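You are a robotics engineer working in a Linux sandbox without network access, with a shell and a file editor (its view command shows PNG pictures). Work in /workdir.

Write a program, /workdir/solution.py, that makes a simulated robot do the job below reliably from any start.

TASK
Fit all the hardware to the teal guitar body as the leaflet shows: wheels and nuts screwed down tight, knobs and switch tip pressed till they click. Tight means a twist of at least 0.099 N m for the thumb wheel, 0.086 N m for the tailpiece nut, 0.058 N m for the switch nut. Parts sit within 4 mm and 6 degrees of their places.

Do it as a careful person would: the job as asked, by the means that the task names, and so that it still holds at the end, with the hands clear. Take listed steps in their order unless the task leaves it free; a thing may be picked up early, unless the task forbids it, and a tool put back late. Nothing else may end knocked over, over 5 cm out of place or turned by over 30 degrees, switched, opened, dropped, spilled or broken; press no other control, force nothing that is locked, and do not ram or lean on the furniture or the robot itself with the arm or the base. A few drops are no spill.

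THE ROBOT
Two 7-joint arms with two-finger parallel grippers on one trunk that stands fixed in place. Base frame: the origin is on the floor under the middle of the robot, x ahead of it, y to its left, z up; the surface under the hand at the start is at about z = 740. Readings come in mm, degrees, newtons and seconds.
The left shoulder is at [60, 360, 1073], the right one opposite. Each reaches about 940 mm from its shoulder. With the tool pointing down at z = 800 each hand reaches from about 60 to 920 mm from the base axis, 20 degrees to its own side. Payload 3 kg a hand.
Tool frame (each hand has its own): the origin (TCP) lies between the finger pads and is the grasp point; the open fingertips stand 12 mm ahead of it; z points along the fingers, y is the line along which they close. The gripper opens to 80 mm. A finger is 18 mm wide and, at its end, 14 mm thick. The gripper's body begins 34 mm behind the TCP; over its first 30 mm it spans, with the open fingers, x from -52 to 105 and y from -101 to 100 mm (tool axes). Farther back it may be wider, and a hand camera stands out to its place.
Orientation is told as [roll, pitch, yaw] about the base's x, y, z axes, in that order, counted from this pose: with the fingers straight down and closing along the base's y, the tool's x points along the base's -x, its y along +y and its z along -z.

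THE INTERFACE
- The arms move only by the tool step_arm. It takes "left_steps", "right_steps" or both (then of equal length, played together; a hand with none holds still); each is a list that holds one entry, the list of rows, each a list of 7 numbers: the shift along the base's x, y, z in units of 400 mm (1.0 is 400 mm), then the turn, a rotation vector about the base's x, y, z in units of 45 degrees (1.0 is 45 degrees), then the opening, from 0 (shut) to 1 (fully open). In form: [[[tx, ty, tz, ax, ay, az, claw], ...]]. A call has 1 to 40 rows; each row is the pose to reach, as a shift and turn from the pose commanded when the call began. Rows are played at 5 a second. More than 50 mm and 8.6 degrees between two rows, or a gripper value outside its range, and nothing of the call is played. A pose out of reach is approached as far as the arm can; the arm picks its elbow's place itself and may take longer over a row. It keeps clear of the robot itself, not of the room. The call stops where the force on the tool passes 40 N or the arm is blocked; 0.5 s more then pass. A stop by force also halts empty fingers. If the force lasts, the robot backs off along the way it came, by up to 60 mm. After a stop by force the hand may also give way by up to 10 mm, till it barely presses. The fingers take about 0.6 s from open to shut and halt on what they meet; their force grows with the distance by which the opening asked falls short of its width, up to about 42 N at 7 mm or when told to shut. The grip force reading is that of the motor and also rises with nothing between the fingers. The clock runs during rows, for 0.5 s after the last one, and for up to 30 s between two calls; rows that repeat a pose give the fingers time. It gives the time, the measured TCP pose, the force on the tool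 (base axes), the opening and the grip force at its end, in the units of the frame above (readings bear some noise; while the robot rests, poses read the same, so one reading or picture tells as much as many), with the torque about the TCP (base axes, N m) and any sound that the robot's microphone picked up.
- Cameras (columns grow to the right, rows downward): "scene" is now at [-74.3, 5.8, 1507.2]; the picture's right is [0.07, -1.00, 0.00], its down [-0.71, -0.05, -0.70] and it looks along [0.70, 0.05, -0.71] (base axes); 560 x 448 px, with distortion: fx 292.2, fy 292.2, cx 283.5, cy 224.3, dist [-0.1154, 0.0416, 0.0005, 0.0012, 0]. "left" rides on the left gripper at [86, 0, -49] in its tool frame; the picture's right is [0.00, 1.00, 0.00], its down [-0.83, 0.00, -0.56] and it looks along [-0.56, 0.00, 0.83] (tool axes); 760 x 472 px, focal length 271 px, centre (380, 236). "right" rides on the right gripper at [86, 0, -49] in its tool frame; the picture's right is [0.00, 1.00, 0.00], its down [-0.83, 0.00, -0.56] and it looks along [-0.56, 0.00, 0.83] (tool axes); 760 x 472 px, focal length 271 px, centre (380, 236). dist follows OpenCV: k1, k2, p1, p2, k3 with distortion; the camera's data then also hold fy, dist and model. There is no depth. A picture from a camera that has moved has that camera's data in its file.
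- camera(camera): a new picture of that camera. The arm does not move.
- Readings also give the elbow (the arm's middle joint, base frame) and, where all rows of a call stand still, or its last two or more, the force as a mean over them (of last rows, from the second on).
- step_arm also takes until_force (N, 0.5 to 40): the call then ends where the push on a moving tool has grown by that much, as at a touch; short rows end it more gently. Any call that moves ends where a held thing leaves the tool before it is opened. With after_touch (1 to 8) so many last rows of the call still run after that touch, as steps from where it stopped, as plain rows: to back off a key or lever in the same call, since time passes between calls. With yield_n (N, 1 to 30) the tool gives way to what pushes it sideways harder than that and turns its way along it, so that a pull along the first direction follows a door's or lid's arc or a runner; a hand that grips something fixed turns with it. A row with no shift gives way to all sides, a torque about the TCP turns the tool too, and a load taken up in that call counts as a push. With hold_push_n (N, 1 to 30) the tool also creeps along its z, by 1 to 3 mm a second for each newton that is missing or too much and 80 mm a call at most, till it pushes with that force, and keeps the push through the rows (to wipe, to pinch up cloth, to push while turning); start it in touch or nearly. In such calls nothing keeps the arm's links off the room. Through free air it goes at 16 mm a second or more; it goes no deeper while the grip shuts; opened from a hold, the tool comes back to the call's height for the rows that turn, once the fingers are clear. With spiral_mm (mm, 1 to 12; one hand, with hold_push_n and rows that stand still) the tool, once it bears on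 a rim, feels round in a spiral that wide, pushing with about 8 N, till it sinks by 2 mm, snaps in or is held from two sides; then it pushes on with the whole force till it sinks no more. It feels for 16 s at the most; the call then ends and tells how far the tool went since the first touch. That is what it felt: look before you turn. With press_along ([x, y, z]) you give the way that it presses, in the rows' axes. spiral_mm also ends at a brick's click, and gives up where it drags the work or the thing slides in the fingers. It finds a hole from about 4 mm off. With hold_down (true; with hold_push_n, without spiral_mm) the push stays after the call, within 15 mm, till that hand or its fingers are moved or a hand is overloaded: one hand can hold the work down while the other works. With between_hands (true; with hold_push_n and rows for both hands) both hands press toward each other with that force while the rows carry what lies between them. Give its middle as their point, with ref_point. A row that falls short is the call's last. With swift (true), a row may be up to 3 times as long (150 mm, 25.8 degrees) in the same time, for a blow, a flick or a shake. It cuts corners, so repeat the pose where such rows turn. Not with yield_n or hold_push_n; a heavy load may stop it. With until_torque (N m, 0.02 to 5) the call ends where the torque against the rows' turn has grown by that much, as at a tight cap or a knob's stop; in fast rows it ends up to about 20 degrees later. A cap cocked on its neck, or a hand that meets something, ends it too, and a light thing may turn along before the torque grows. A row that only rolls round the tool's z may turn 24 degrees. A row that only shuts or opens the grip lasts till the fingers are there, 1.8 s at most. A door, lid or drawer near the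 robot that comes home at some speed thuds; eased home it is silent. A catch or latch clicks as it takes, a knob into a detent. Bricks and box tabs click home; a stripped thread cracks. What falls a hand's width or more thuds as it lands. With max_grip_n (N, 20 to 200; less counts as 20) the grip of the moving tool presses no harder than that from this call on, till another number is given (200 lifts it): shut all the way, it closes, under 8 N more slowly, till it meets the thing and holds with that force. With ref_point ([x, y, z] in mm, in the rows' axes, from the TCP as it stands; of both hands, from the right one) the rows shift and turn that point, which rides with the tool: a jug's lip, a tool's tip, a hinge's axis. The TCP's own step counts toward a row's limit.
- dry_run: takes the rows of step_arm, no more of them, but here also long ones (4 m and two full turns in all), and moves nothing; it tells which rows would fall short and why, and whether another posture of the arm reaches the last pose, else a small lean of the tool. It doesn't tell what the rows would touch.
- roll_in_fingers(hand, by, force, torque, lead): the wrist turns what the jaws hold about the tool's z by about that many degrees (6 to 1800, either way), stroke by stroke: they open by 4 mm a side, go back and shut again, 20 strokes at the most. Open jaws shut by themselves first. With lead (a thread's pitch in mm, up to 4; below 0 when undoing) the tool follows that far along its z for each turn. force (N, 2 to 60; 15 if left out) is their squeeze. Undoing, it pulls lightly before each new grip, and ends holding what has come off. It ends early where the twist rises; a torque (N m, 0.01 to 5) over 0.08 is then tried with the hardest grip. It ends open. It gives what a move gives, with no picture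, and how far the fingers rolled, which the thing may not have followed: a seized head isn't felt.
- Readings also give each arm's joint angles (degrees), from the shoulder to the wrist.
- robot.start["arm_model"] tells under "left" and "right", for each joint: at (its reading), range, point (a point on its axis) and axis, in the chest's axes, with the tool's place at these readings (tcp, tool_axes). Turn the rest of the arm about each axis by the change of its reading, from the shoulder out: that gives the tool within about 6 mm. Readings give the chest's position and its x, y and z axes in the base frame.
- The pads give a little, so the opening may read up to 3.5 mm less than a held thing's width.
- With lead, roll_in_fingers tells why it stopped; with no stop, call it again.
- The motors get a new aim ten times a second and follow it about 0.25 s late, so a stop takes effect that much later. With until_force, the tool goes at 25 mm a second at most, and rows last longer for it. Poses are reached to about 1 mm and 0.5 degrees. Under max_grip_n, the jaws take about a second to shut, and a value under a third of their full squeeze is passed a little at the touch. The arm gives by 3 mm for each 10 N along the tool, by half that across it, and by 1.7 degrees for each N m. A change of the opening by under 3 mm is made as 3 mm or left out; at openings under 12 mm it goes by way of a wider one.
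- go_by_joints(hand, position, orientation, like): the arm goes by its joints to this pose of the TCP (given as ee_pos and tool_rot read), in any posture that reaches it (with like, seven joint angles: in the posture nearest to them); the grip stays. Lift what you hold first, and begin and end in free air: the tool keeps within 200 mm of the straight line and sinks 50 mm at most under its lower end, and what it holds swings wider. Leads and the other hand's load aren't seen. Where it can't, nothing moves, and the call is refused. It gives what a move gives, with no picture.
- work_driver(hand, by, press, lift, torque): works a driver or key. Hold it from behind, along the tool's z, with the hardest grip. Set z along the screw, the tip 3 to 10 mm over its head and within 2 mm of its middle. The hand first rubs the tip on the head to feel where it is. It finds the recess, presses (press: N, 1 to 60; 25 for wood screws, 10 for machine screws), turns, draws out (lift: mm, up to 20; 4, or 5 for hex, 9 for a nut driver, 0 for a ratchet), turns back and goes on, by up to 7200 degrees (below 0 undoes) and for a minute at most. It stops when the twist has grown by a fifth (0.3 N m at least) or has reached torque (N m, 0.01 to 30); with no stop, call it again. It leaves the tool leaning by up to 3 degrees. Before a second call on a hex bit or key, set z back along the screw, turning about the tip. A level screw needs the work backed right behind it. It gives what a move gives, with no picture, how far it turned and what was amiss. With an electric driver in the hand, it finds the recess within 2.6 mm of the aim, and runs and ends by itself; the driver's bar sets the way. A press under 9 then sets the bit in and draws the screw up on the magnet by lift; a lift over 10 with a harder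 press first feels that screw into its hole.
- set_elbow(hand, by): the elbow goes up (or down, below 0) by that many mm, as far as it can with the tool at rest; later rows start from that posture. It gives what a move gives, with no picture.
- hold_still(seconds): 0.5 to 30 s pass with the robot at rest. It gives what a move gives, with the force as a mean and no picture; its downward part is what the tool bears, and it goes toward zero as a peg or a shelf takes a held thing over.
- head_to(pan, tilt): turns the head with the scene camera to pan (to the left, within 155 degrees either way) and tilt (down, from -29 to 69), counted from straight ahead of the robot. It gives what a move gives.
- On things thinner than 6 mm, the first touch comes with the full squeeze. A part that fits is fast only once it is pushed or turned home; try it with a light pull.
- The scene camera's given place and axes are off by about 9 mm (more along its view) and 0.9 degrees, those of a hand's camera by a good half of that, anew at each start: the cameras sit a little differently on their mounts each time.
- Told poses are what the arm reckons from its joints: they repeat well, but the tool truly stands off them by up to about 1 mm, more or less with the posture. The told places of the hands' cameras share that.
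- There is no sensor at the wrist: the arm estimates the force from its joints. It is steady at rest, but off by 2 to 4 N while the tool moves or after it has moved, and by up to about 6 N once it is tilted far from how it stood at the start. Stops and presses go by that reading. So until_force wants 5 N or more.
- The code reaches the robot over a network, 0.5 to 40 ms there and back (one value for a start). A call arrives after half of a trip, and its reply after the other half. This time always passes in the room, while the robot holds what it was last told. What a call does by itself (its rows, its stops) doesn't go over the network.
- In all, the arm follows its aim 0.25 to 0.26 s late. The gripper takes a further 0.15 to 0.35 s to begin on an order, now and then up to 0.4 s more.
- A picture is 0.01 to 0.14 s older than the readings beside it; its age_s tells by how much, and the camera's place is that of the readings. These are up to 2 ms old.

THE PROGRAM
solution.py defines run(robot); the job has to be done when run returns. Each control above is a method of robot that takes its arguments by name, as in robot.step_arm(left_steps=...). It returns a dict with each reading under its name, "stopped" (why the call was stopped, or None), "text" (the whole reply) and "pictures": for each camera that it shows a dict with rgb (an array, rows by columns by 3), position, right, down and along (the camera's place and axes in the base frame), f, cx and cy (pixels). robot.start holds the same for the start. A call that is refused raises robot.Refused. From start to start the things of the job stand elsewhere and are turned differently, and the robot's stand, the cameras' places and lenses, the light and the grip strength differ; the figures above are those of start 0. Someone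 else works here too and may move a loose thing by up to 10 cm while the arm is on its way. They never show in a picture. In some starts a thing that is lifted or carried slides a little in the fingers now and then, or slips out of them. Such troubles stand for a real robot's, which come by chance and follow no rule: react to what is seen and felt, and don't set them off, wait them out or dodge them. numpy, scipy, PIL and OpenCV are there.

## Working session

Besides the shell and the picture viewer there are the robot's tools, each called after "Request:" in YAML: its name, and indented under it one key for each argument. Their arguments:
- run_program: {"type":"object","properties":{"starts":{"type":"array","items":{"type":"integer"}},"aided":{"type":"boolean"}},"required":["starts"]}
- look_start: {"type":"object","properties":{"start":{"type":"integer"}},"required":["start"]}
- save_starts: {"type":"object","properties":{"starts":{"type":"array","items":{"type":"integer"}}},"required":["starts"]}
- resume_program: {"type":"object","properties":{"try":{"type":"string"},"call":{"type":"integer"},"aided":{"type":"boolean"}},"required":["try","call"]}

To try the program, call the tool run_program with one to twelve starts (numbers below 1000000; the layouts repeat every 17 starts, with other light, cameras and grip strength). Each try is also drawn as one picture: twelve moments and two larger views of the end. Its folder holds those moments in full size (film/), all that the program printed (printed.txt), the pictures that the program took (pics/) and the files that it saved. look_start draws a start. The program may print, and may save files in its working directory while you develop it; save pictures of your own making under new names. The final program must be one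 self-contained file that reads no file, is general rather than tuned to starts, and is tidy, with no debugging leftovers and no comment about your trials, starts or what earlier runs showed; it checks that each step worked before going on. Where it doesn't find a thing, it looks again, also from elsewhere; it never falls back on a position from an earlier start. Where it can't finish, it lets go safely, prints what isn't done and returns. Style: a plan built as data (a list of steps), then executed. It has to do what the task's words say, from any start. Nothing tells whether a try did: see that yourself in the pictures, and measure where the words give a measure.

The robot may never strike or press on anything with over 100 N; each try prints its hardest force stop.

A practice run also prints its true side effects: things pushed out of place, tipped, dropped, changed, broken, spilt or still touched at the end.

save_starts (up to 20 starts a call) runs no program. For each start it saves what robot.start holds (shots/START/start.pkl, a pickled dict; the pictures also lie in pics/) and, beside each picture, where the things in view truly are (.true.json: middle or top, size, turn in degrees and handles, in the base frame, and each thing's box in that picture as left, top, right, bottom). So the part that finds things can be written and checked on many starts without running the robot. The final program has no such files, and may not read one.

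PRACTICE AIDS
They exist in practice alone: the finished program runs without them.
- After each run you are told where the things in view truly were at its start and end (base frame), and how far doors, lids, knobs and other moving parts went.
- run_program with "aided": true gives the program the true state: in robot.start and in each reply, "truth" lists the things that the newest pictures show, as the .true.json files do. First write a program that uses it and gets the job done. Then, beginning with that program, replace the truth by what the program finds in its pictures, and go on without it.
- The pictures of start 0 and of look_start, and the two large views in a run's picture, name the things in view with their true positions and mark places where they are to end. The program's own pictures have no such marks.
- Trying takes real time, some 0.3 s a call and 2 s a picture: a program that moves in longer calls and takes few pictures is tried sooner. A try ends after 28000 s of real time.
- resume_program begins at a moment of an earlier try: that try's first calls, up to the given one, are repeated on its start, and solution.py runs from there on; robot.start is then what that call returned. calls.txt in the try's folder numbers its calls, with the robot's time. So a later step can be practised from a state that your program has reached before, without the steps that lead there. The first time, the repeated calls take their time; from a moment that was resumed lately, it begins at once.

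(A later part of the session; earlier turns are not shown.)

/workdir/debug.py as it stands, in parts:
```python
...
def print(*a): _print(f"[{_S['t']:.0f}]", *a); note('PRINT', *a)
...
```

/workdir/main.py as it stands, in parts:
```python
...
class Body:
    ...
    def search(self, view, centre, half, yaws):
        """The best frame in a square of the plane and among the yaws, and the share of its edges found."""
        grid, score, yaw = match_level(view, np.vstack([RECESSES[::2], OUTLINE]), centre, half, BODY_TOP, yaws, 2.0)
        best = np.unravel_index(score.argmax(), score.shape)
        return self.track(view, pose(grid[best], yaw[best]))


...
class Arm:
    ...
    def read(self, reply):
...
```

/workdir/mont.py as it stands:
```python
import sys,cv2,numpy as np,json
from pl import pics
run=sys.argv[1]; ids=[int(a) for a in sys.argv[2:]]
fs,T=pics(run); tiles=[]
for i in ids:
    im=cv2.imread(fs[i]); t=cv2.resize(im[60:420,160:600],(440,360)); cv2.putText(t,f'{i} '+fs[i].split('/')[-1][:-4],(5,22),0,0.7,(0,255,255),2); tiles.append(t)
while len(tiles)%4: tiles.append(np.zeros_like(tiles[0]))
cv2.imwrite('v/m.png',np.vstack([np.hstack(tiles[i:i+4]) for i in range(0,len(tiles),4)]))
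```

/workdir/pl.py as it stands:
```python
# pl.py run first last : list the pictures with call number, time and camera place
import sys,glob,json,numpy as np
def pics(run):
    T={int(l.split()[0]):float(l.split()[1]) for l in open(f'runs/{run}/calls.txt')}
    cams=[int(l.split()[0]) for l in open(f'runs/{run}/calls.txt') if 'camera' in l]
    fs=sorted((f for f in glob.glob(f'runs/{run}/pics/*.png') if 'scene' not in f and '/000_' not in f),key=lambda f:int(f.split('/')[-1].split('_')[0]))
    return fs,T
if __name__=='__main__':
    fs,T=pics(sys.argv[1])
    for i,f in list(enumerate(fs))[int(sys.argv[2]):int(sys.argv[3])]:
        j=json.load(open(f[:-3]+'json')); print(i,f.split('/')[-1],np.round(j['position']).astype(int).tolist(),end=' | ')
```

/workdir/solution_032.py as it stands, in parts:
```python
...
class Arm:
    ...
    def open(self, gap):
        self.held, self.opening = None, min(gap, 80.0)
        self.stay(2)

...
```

View /workdir/v/m.png

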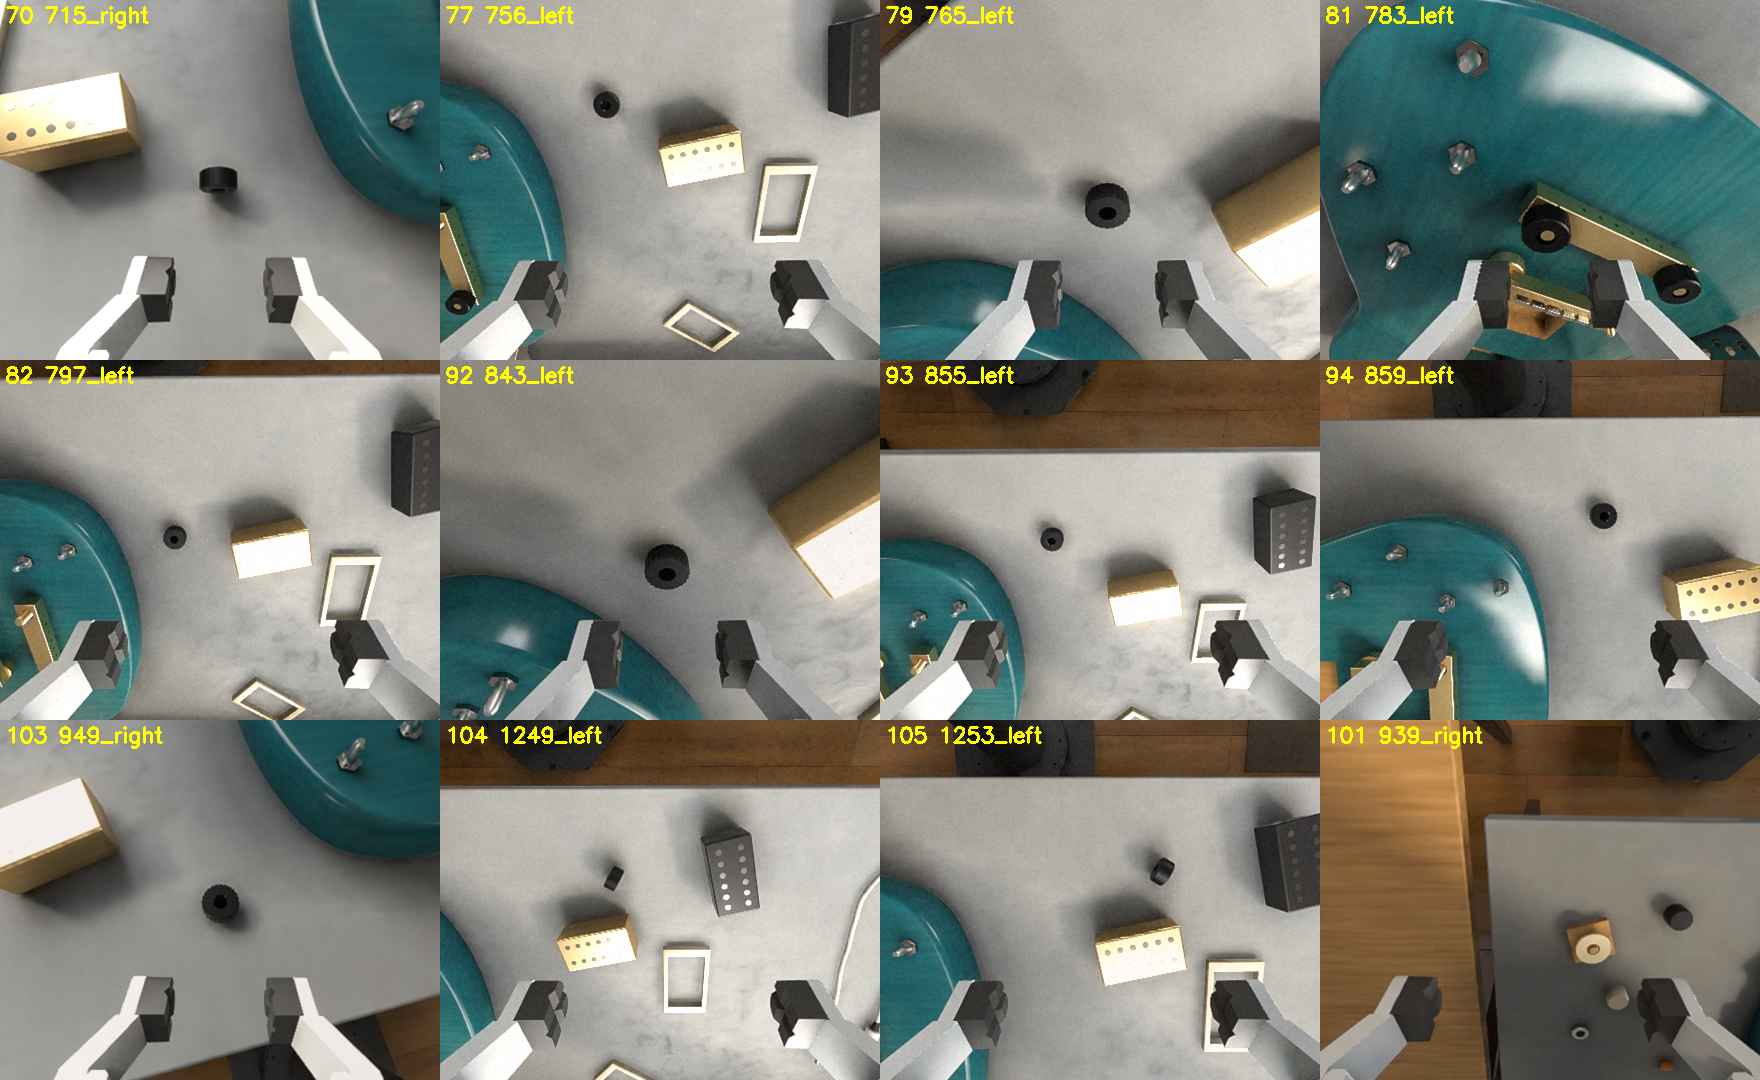

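```bash
cd /workdir && diff solution_031.py solution_032.py; python3 - <<'E'
import itertools,numpy as np
for k in (75,79):
    L=[l.split() for l in open(f'runs/032_start{k}/calls.txt')]
    T=[0]+[float(l[1]) for l in L]
    print('==',k)
    for name,g in itertools.groupby(L,key=lambda l:l[3]):
        g=list(g)
        if name=='step_arm' and len(g)>9:
            d=[T[int(l[0])]-T[int(l[0])-1] for l in g]
            print(g[0][0],len(g),' '.join(f'{x:.1f}' for x in d[-48:]))
E
```

```text
1808,1810c1808,1813
<         """Gets a part for the step into a hand that can set it in, moving or righting it first if need be."""
<         bench, searches = self.bench, self.searches()
<         for _ in range(TRIES + 2):
---
>         """Gets a part for the step into a hand that can set it in, moving or righting it first if need be.
> 
>         While other parts are unaccounted for, the spot that it is to be moved to is looked at first.
>         """
>         bench, searches, looked = self.bench, self.searches(), False
>         for _ in range(TRIES + 4):
1821a1825,1828
>             if put_down is not None and not looked and sum(other.score > 0.45 for other in bench.loose) < len(self.to_do):
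>                 self.look_round(put_down)
>                 looked = True
>                 continue
1939c1946,1949
<         """Runs the part down with a light grip, then tightens it till the twist is well over what is asked."""
---
>         """Runs the part down with a light grip, then tightens it till the twist is well over what is asked.
> 
>         The arm reads a twist only roughly, so the mean of several short strokes counts.
>         """
1981c1991
<         for force, share in ((FIRM_GRIP, 1), (FULL_GRIP, 0.3), (FULL_GRIP, 0.7)):
---
>         for share in (1, 0.3, 0.7):
1984,1989c1994,1999
<             twists = (stroke(force, 12, 2.5) for _ in range(6))
<             tight = list(itertools.islice((twist for twist in twists if twist > step.tight + 0.04), 2))
<             if len(tight) == 2:
<                 print(f'{kind.name}: tight at {min(tight):.2f} N m')
<                 self.withdraw(arm)
<                 return
---
>             for force, margin in ((FIRM_GRIP, 0.06), (FULL_GRIP, 0.04)):
>                 twist = np.mean([stroke(force, 12, 2.5) for _ in range(6)])
>                 if twist > step.tight + margin:
>                     print(f'{kind.name}: tight at {twist:.2f} N m, with a {"firm" if force == FIRM_GRIP else "full"} grip')
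>                     self.withdraw(arm)
>                     return
== 75
101 66 3.2 1.1 3.1 0.8 1.7 3.2 1.3 3.2 0.7 1.7 3.2 1.6 3.3 0.7 1.8 3.1 1.4 3.1 0.8 1.7 3.2 1.2 3.1 0.8 1.9 3.2 1.1 3.2 0.7 1.9 2.1 1.4 1.7 1.6 1.1 1.6 1.5 1.1 1.8 1.5 1.4 1.5 1.5 1.7 1.5 1.6 1.6 1.0
194 67 3.2 1.1 3.3 0.7 1.7 3.2 1.3 3.2 0.7 1.9 3.3 1.1 3.2 0.7 1.8 3.1 1.4 3.1 0.7 1.8 3.1 1.2 3.1 0.8 1.7 3.1 1.4 3.1 0.8 1.9 1.6 1.1 1.5 1.6 1.3 1.6 1.5 1.4 1.7 1.6 1.3 2.4 1.6 1.3 2.0 1.5 1.4 0.9
313 62 4.0 2.1 3.1 0.8 1.7 3.1 1.2 3.2 0.7 1.9 3.3 1.3 3.2 0.7 1.7 3.2 1.1 3.2 0.7 2.0 3.1 1.1 3.2 0.7 1.8 3.1 1.4 3.1 0.7 1.6 1.5 1.4 1.9 1.6 1.1 1.5 1.6 1.3 2.0 1.5 1.4 1.7 1.6 1.1 1.9 1.6 1.3 1.0
402 80 0.7 1.8 3.1 1.2 3.1 0.8 1.7 3.2 1.7 3.2 0.7 1.9 2.2 1.3 1.8 1.5 1.4 1.9 1.5 1.2 1.9 2.1 1.3 1.8 1.5 1.2 1.5 1.5 1.4 1.5 1.7 1.3 1.6 1.5 1.1 1.6 1.5 1.4 1.5 1.6 1.1 1.6 1.5 1.3 1.4 1.5 1.7 0.9
619 61 3.1 1.4 3.1 0.8 1.7 3.1 1.4 3.1 0.8 1.7 3.2 1.1 3.1 0.8 1.9 3.2 1.1 3.2 0.7 1.7 3.2 1.1 3.2 0.7 1.8 3.1 1.6 3.1 0.7 1.6 1.5 1.2 1.9 1.6 1.1 2.3 1.6 1.1 1.8 1.5 1.4 1.7 1.6 1.3 1.7 1.6 1.3 1.0
737 16 0.9 3.3 2.7 0.7 0.7 0.8 0.7 0.8 0.7 0.9 0.7 0.7 0.8 0.7 1.0 0.9
778 11 0.8 3.0 3.3 0.7 0.7 0.8 0.7 0.8 0.7 1.0 0.8
815 10 0.8 3.0 3.3 0.7 0.8 0.7 0.8 0.7 0.9 0.9
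851 11 0.8 3.2 3.2 0.7 0.7 0.8 0.7 0.8 0.7 1.0 0.8
887 11 0.9 3.3 3.5 0.7 0.8 0.7 0.8 0.7 0.7 1.0 0.9
== 79
103 85 0.7 2.0 3.2 1.3 3.2 0.7 1.9 3.2 1.3 3.1 0.8 1.5 1.5 1.1 1.8 1.5 1.4 1.5 1.5 1.2 1.7 1.5 1.3 1.8 1.5 1.3 1.6 1.5 1.3 1.8 1.5 1.3 1.6 1.5 1.6 1.6 1.5 1.5 1.6 1.5 1.3 1.6 1.5 1.3 1.4 1.5 1.3 1.0
215 67 3.2 1.3 3.1 0.8 1.7 3.9 2.1 3.1 0.7 2.0 3.1 1.8 3.1 0.7 2.0 3.1 1.3 3.1 0.8 1.9 3.2 1.3 3.1 0.7 1.8 3.1 1.1 3.2 0.7 1.8 1.5 1.3 1.5 1.6 1.3 1.6 1.5 1.1 1.7 1.6 1.3 1.7 1.6 1.7 1.8 1.5 1.3 1.0
337 61 3.1 1.6 3.1 0.7 1.9 3.2 1.3 3.2 0.7 2.3 3.3 1.1 3.1 0.8 2.1 3.1 2.1 3.3 0.7 2.1 3.3 1.1 3.3 0.7 2.3 3.2 1.6 3.1 0.8 1.7 1.5 1.2 1.7 1.6 1.3 1.7 1.5 1.2 1.5 1.6 1.3 1.7 1.5 1.2 1.7 1.5 1.2 0.9
426 62 3.1 1.5 3.2 0.7 2.5 3.2 1.3 3.1 0.8 1.7 3.2 1.1 3.3 0.7 1.7 3.2 1.1 3.1 0.8 2.3 3.1 1.4 3.1 0.7 2.6 3.3 1.3 3.2 0.7 1.5 1.6 1.1 1.7 1.6 1.1 1.7 1.6 1.1 1.7 1.6 1.1 1.7 1.5 1.4 1.7 1.6 1.3 0.9
624 61 3.1 1.4 3.1 0.7 1.8 3.1 1.3 3.2 0.7 1.9 3.2 1.3 3.1 0.8 2.3 3.1 1.7 3.1 0.7 2.2 3.1 1.3 3.2 0.7 1.7 3.2 1.1 3.1 0.8 1.7 1.5 1.4 1.5 1.5 1.2 1.5 1.5 1.4 1.5 1.5 1.4 1.7 1.5 1.2 1.5 1.5 1.2 0.9
770 20 0.9 3.5 2.7 0.8 0.7 0.7 0.7 0.8 0.7 0.7 0.9 0.7 0.7 0.8 0.7 0.7 0.8 0.7 0.9 1.0
815 15 0.9 4.5 3.2 0.7 0.7 0.8 0.7 0.7 0.8 0.7 0.7 0.8 0.7 0.9 0.9
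856 13 0.8 3.6 3.7 0.7 0.8 0.7 0.7 0.8 0.7 0.7 0.8 0.9 0.8
895 12 0.9 4.5 3.2 0.7 0.7 0.8 0.7 0.8 0.8 0.7 1.7 1.6
932 15 0.8 4.2 3.7 0.7 0.8 0.7 0.7 0.8 0.7 0.7 0.8 0.7 1.1 0.9 0.9
```

```bash
cd /workdir && python3 - <<'E'
import itertools,numpy as np
for run,ks in (('031',range(59,71)),('032',range(71,83))):
  for k in ks:
    L=[l.split() for l in open(f'runs/{run}_start{k}/calls.txt')]
    T=[0]+[float(l[1]) for l in L]
    s=[]
    for name,g in itertools.groupby(L,key=lambda l:l[3]):
        g=list(g)
        if name=='step_arm' and 7<len(g)<35:
            d=[T[int(l[0])]-T[int(l[0])-1] for l in g]
            if sum(0.65<x<0.85 for x in d)>len(d)*0.4 and d[1]>2.5: s.append(f'#{g[0][0]}:{len(g)-5}['+' '.join(f'{x:.1f}' for x in d[-3:])+']')
    print(k,' '.join(s))
E
```

```text
59 #703:5[0.7 0.8 0.9] #738:4[0.7 1.0 0.8] #777:8[0.7 1.0 0.9] #816:4[0.7 1.0 0.8] #850:7[0.8 0.9 0.9]
60 #678:6[0.7 0.7 1.0] #714:8[0.7 0.9 0.9] #753:9[0.7 0.9 0.9] #793:9[0.7 0.9 0.9] #832:5[0.9 0.9 0.9]
61 #713:8[0.8 0.7 0.9] #751:6[0.8 0.9 0.9] #788:4[0.8 0.9 0.9] #823:6[0.7 0.9 0.9] #859:7[0.8 0.9 0.9]
62 #693:15[0.7 1.1 0.9] #738:6[0.8 0.9 0.8] #775:11[0.8 0.9 0.9] #817:10[0.8 0.9 0.8] #858:10[0.7 0.9 0.8]
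63 #691:9[0.7 0.7 0.9] #730:7[0.7 0.9 0.9] #768:6[0.7 0.9 0.9] #805:8[0.7 1.0 0.8] #844:8[0.7 1.0 0.8]
64 #707:10[0.8 0.8 0.9] #747:4[0.7 1.0 0.8] #784:5[0.7 0.9 0.9] #826:7[0.8 0.9 0.8] #863:7[0.7 0.9 0.8]
65 #670:8[0.7 0.8 0.9] #708:7[0.7 0.9 0.9] #747:4[0.8 0.9 0.8] #783:6[0.7 0.9 0.9] #819:4[0.7 1.0 0.8]
66 #883:7[0.7 0.8 0.9] #920:9[0.7 1.0 0.8] #960:6[0.7 0.9 0.8] #997:6[0.7 1.0 0.8] #1034:9[0.7 0.9 0.8]
67 #682:7[0.7 0.8 0.9] #719:7[0.7 0.9 0.8] #757:6[0.7 0.9 0.9] #794:4[0.7 0.9 0.9] #828:6[0.7 1.0 0.8]
68 #757:8[0.7 0.8 0.9] #795:8[0.7 0.9 0.9] #835:7[0.8 0.9 0.9] #874:11[0.7 0.9 0.9] #970:11[0.7 1.0 0.8]
69 #947:11[0.7 0.8 0.9] #1009:8[0.7 0.9 0.9] #1048:12[0.7 0.9 0.8] #1091:7[0.7 1.1 0.8] #1128:9[0.7 0.9 0.9]
70 #703:13[0.7 0.7 0.9] #746:6[0.7 0.9 0.8] #783:6[0.7 0.9 0.8] #820:4[0.7 0.9 0.9] #854:9[0.7 0.9 0.8]
71 #831:8[0.7 0.7 0.9] #869:8[0.7 0.9 0.8] #908:6[0.7 0.9 0.8] #945:8[0.7 0.9 0.8] #984:8[0.7 0.9 0.9]
72 #765:5[0.7 0.7 1.0] #800:6[0.7 1.0 0.8] #837:6[0.7 0.9 0.9] #874:6[0.7 1.0 0.8] #911:7[0.7 0.9 0.9]
73 #753:9[0.7 0.8 0.9] #792:8[0.8 0.9 0.8] #833:4[0.7 1.0 0.8] #870:7[0.7 1.1 0.9] #907:6[0.7 0.9 0.9]
74 
75 #737:11[0.7 1.0 0.9] #778:6[0.7 1.0 0.8] #815:5[0.7 0.9 0.9] #851:6[0.7 1.0 0.8] #887:6[0.7 1.0 0.9]
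76 #810:6[0.8 0.7 0.9] #846:7[0.7 0.9 1.0] #1172:6[0.7 0.9 0.8] #1209:7[0.7 0.9 0.9] #1246:6[0.8 0.8 0.9]
77 #762:15[0.8 0.5 0.8] #807:6[0.7 0.9 0.9] #844:9[0.7 0.9 0.9] #884:8[0.8 1.0 0.9] #923:8[0.7 0.9 0.9]
78 #1509:9[0.7 0.7 0.9] #1548:4[0.7 0.9 0.9] #1809:9[0.7 0.9 0.8] #1849:5[0.7 1.1 0.9] #1885:5[0.7 1.0 0.8]
79 #770:15[0.7 0.9 1.0] #815:10[0.7 0.9 0.9] #856:8[0.8 0.9 0.8] #895:7[0.7 1.7 1.6] #932:10[1.1 0.9 0.9]
80 #847:14[0.8 1.0 1.5] #898:9[0.7 0.8 0.9] #937:8[0.8 1.0 0.9] #976:10[0.7 1.0 0.9] #1017:5[0.7 0.9 0.9] #1052:6[0.8 0.9 0.9]
81 #722:9[0.8 0.7 0.9] #761:5[0.7 0.9 0.9] #800:5[0.7 0.9 0.9] #838:4[0.7 0.9 0.9] #875:9[0.7 0.9 0.8]
82 #747:13[0.7 1.2 0.9] #790:5[0.8 0.9 0.8] #826:6[1.0 0.9 0.9] #872:5[0.7 1.0 0.8] #907:5[0.7 0.9 0.9]
```

```bash
cd /workdir && python3 - <<'E'
import glob,re
for f in sorted(glob.glob('runs/0[12][0-9]_start*/log.txt')+glob.glob('runs/03*/log.txt')):
    L=open(f).read().split('\n'); cur=[]; name=''; h=''
    for l in L:
        m=re.search(r'in place (switch tip|\w+ knob) (\S+) \[(.*)\]',l)
        if m and not cur: name=m[1]; h=m[3].split()
        m=re.search(r'\] press (\S+) (\S+) (\w+)',l)
        if m: cur.append((float(m[1]),float(m[2]),m[3]))
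        elif cur and 'look' in l:
            if name=='switch tip' and f>'runs/025': print(f[5:16],h,' '.join(f'{a:.0f}:{b:.0f}' for a,b,c in cur),cur[-1][2])
            cur=[]
E
```

```text
026_start17 ['0.1', '-0.4', '25.1'] 0:1 0:2 0:5 0:8 0:9 -0:9 -2:11 -4:11 True
026_start18 ['-0.', '-0.1', '24.1'] 1:1 1:4 1:6 1:7 1:10 1:12 1:14 0:16 0:17 -0:18 -0:22 -0:23 -1:25 -1:28 -1:30 -1:33 -1:34 False
026_start18 ['0.4', '-0.', '22.4'] -1:2 -0:4 -1:6 -1:9 -1:10 -1:13 -1:14 -1:16 -1:18 -1:20 -1:22 -5:20 True
026_start19 ['-0.1', '-0.3', '24.7'] 1:1 1:6 1:8 1:10 0:13 0:16 -0:17 -1:20 -1:22 -5:17 True
026_start22 ['0.1', '-0.3', '24.9'] 3:1 2:5 2:8 1:11 1:12 0:15 -0:17 -0:20 -1:22 -4:19 True
026_start23 ['-0.1', '-0.3', '24.5'] 2:2 2:7 1:8 1:9 1:12 0:14 -0:17 -0:20 -1:21 -1:24 -5:23 True
026_start24 ['-0.6', '-0.1', '21.8'] 1:3 1:5 0:9 0:11 0:14 0:16 0:20 -0:21 -1:23 -1:25 -1:28 False
026_start25 ['-0.1', '0.1', '26.'] -6:2 -7:2 -9:2 -10:2 -12:2 -13:4 -13:7 -13:13 -13:16 -13:21 -13:23 -13:29 -13:32 -13:37 False
026_start25 ['-0.4', '0.3', '26.1'] -7:2 -8:1 -10:1 -11:1 -13:2 -13:5 -13:10 -13:13 -13:18 -13:21 -13:27 -13:29 -13:34 -13:38 False
026_start25 ['-0.1', '0.2', '26.1'] -6:1 -8:3 -10:1 -11:2 -12:2 -13:4 -13:10 -13:13 -13:18 -13:21 -13:27 -13:30 -13:34 -13:38 False
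026_start26 ['-0.2', '-0.3', '22.5'] 0:0 0:4 0:6 0:8 0:11 -1:13 -1:14 -5:10 True
026_start27 ['-0.4', '-0.', '23.6'] 1:3 1:8 1:9 1:11 1:15 1:16 -0:18 -0:20 -1:23 -5:19 True
027_start30 ['-0.4', '-0.7', '24.5'] -1:1 -1:4 -1:7 -1:9 -2:12 -3:14 -5:13 -6:12 True
027_start32 ['-0.1', '0.2', '26.4'] 1:-2 1:1 1:5 1:6 -0:7 -0:8 -1:10 -1:11 -1:13 -2:16 -2:17 -7:16 True
027_start33 ['0.1', '-0.3', '25.9'] 0:2 -0:3 -0:6 -1:9 -1:11 -2:12 -3:16 -5:12 True
027_start34 ['-0.3', '-0.1', '26.'] -0:0 -0:2 -1:6 -1:8 -1:10 -1:11 -1:14 -2:15 -2:16 -3:19 -3:20 -7:17 True
029_start43 ['-0.5', '0.1', '23.6'] -1:0 -1:5 -1:6 -1:8 -1:12 -2:13 -2:16 -3:14 -7:15 True
```

```bash
cd /workdir && grep -A14 "press -0.9\|press -1.* 28\." runs/026_start24/log.txt | grep -v "look\|track" | head -30 | cut -c1-200; echo; grep -n "did not click" -B8 -A25 runs/026_start18/log.txt | grep -v "look\|track" | cut -c1-200 | head -50; python3 pl.py 032_start80 58 75
```

```text
[1519 #951 r4849] press -1.02 28.00 False
[1520 #952 r4853]    > step_arm heard: snap / stopped in row 1 (right hand): the force on the tool passed its limit at 40 N (the readings are from after the stop); the commanded pose is now the measur
[1523 #957 r4862] in place switch tip 0.73 [-0.6  0.2 16.9]
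[1523 #957 r4862] DONE switch tip
[1523 #957 r4863] way cream knob [ 504.8 -410.7  748.1] 0 right Grip(turn=0, pitch=0, skew=0, along=0, room=7, righting=0) None
[1531 #962 r4879] inspect cream knob [ 505.3 -410.4  748.1] [0.5 0.3 0. ] 0.72 [('cream knob', 0.72), ('thumb wheel', 0.07), ('tailpiece nut', 0.0), ('switch nut', 0.15), ('black knob', 0.0)]
[1535 #964 r4886] took cream knob [-0.1  0.   0.   0.3  0. ] 23.80
[1541 #969 r4902] hold 0.93 [-0.2 -0.1 -0.3] [ 0.   0.5 -0. ] 23.80
[1546 #972 r4915] lowered True 4.47 [-0.2 -0.2 -0.   0.4 -0.1] 1.50
--
[1559 #983 r4950] press -0.93 9.30 False
[1560 #984 r4954] press -1.03 11.40 False
[1560 #985 r4959] press -1.13 16.20 False
[1561 #986 r4963] press -1.13 18.40 False
[1562 #987 r4967] press -1.23 22.60 False
[1562 #988 r4971] press -1.33 24.70 False
[1563 #989 r4975] press -1.33 27.00 False
[1564 #990 r4979]    > step_arm heard: snap
[1564 #990 r4979] press -2.23 30.20 True
[1568 #996 r4988] in place cream knob 0.80 [ 0.  -0.2  3.2]
[1568 #996 r4988] DONE cream knob
[1568 #996 r4988] way cream knob [ 480.  -471.5  748.2] 0 right Grip(turn=345, pitch=0, skew=0, along=0, room=7, righting=0) None
--
[1610 #1021 r5063] press -0.92 2.90 False
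[1611 #1022 r5067] press -1.02 7.10 False
[1612 #1023 r5071] press -1.12 9.40 False
[1613 #1024 r5074] press -1.22 11.50 False
[1613 #1025 r5077] press -1.32 16.30 False
[1614 #1026 r5081] press -1.42 17.50 False
[1615 #1027 r5085]    > step_arm heard: snap

559-[1950 #1304 r5211] press -0.44 22.00 False
560-[1951 #1305 r5213] press -0.44 23.30 False
561-[1952 #1306 r5216] press -0.54 25.10 False
562-[1952 #1307 r5219] press -0.54 28.30 False
563-[1953 #1308 r5222] press -0.64 29.50 False
564-[1954 #1309 r5225] press -0.74 33.00 False
565-[1955 #1310 r5228] press -0.74 34.30 False
566-[1956 #1311 r5232]    > step_arm stopped in row 1 (right hand): the force on the tool passed its limit at 40 N (the readings are from after the stop); the commanded pose is now the measured one
569-[1966 #1318 r5246] body anew [652.5  79.3 782.5] -86.77 0.84
571-[1968 #1322 r5250] body anew [652.7  79.4 782.5] -86.77 0.84
572-[1968 #1322 r5262] stock [('cream knob', 0, 902.0, -244.0, 748.0, 0.81), ('cream knob', 0, 751.0, -279.0, 748.0, 0.8), ('black knob', 0, 799.0, -271.0, 748.0, 0.73), ('black knob', 0, 567.0, -192.
575-[1984 #1326 r5280] in place switch tip 0.73 [ 0.2 -0.  22.3]
578-[1986 #1330 r5284] in place switch tip 0.72 [ 0.4 -0.  22.4]
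579-[1993 #1333 r5296]    > step_arm stopped in row 10 (left hand): the force on the tool changed by as much as was asked; the commanded pose now lies on the row's line, as far along as the tool got
580-[1993 #1333 r5296] press -0.58 1.70 False
581-[1994 #1334 r5302] press -0.48 4.40 False
582-[1995 #1335 r5306] press -0.58 5.60 False
583-[1996 #1336 r5309] press -0.58 8.70 False
584-[1996 #1337 r5313] press -0.58 10.50 False
585-[1997 #1338 r5317] press -0.58 13.20 False
586-[1998 #1339 r5321] press -0.78 14.50 False
587-[1998 #1340 r5325] press -0.78 16.10 False
588-[1999 #1341 r5329] press -0.98 18.20 False
589-[2000 #1342 r5333] press -1.08 19.80 False
590-[2001 #1343 r5338] press -1.18 22.40 False
591-[2001 #1344 r5342]    > step_arm heard: snap
592-[2001 #1344 r5342] press -5.28 19.80 True
58 767_right.png [691, -206, 884] | 59 853_right.png [691, -206, 886] | 60 857_right.png [670, -499, 884] | 61 862_right.png [604, -386, 843] | 62 874_right.png [518, -200, 980] | 63 878_right.png [608, -300, 970] | 64 882_right.png [614, -166, 884] | 65 887_right.png [614, -280, 894] | 66 896_right.png [674, -220, 883] | 67 906_right.png [691, -205, 885] | 68 931_left.png [519, 81, 972] | 69 935_left.png [432, 28, 971] | 70 942_right.png [521, -57, 971] | 71 946_right.png [425, -113, 972] | 72 950_right.png [691, -206, 885] | 73 954_right.png [570, -119, 886] | 74 958_right.png [690, -206, 884] | 
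```

```bash
cd /workdir && python3 pl.py 032_start78 20 125
```

```text
20 340_right.png [477, 117, 886] | 21 348_left.png [761, 88, 860] | 22 360_left.png [378, 474, 980] | 23 364_left.png [468, 374, 970] | 24 368_left.png [372, 439, 979] | 25 373_left.png [462, 338, 969] | 26 377_left.png [372, 179, 980] | 27 381_left.png [461, 78, 969] | 28 385_left.png [642, 178, 980] | 29 389_left.png [659, 127, 970] | 30 394_left.png [642, 438, 980] | 31 398_left.png [683, 334, 969] | 32 404_right.png [642, -101, 980] | 33 408_right.png [684, -215, 970] | 34 412_right.png [641, -361, 979] | 35 416_right.png [684, -438, 970] | 36 421_right.png [372, -361, 980] | 37 425_right.png [461, -462, 969] | 38 429_right.png [372, -100, 980] | 39 433_right.png [462, -201, 968] | 40 439_left.png [499, 69, 972] | 41 443_left.png [414, 13, 972] | 42 450_right.png [508, -72, 972] | 43 454_right.png [413, -126, 972] | 44 458_right.png [499, -280, 885] | 45 464_left.png [529, -111, 885] | 46 477_right.png [403, -145, 980] | 47 481_right.png [493, -246, 969] | 48 485_right.png [341, -74, 885] | 49 489_right.png [503, -16, 885] | 50 503_left.png [312, 4, 980] | 51 509_right.png [402, -96, 970] | 52 513_right.png [348, -129, 885] | 53 518_right.png [520, -129, 885] | 54 522_right.png [307, -336, 979] | 55 526_right.png [397, -436, 968] | 56 530_right.png [520, -130, 885] | 57 534_right.png [348, -130, 884] | 58 539_right.png [356, -204, 844] | 59 545_right.png [324, -80, 980] | 60 549_right.png [414, -180, 969] | 61 553_right.png [337, -63, 885] | 62 557_right.png [500, -4, 884] | 63 570_left.png [307, 15, 979] | 64 576_right.png [399, -84, 970] | 65 580_right.png [336, -54, 884] | 66 584_right.png [498, 4, 884] | 67 597_left.png [307, 25, 979] | 68 606_right.png [396, -75, 970] | 69 610_right.png [345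, -82, 885] | 70 614_right.png [504, -23, 885] | 71 630_right.png [314, -4, 979] | 72 634_right.png [404, -103, 970] | 73 639_right.png [563, -297, 843] | 74 644_right.png [452, -145, 980] | 75 648_right.png [542, -246, 970] | 76 654_right.png [619, -107, 843] | 77 659_right.png [605, -6, 980] | 78 663_right.png [650, -134, 969] | 79 670_right.png [756, -71, 884] | 80 674_right.png [594, -130, 885] | 81 684_right.png [565, -50, 979] | 82 688_right.png [654, -150, 969] | 83 694_right.png [752, -63, 886] | 84 698_right.png [591, -122, 884] | 85 708_right.png [563, -42, 980] | 86 712_right.png [651, -143, 969] | 87 718_left.png [499, 68, 973] | 88 722_left.png [414, 13, 973] | 89 728_right.png [510, -72, 972] | 90 733_right.png [414, -128, 972] | 91 737_right.png [516, 118, 918] | 92 741_right.png [474, 26, 918] | 93 745_right.png [598, -94, 979] | 94 749_right.png [668, -200, 970] | 95 755_left.png [499, 68, 972] | 96 759_left.png [414, 13, 973] | 97 765_right.png [510, -73, 972] | 98 769_right.png [414, -126, 973] | 99 774_right.png [371, -103, 979] | 100 778_right.png [462, -200, 969] | 101 782_right.png [372, -362, 980] | 102 786_right.png [462, -462, 969] | 103 790_right.png [642, -362, 980] | 104 794_right.png [684, -439, 970] | 105 798_right.png [641, -101, 979] | 106 802_right.png [683, -216, 969] | 107 808_left.png [643, 178, 979] | 108 812_left.png [658, 125, 970] | 109 816_left.png [642, 438, 980] | 110 820_left.png [682, 332, 969] | 111 824_left.png [372, 438, 980] | 112 828_left.png [462, 338, 969] | 113 833_left.png [372, 178, 980] | 114 837_left.png [461, 78, 969] | 115 841_left.png [499, 68, 973] | 116 845_left.png [414, 13, 972] | 117 851_right.png [509, -72, 972] | 118 855_right.png [415, -126, 972] | 119 861_left.png [573, 463, 917] | 120 865_left.png [411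, 464, 918] | 121 870_left.png [523, 489, 895] | 122 879_left.png [499, 68, 973] | 123 886_left.png [413, 12, 972] | 124 892_right.png [510, -71, 972] | 
```

```bash
cd /workdir && python3 mont.py 032_start78 21 22 23 24 26 27 42 43 44 45 46 48 49 50 52 53 58 61 62 63
```

```text
(no output)
```

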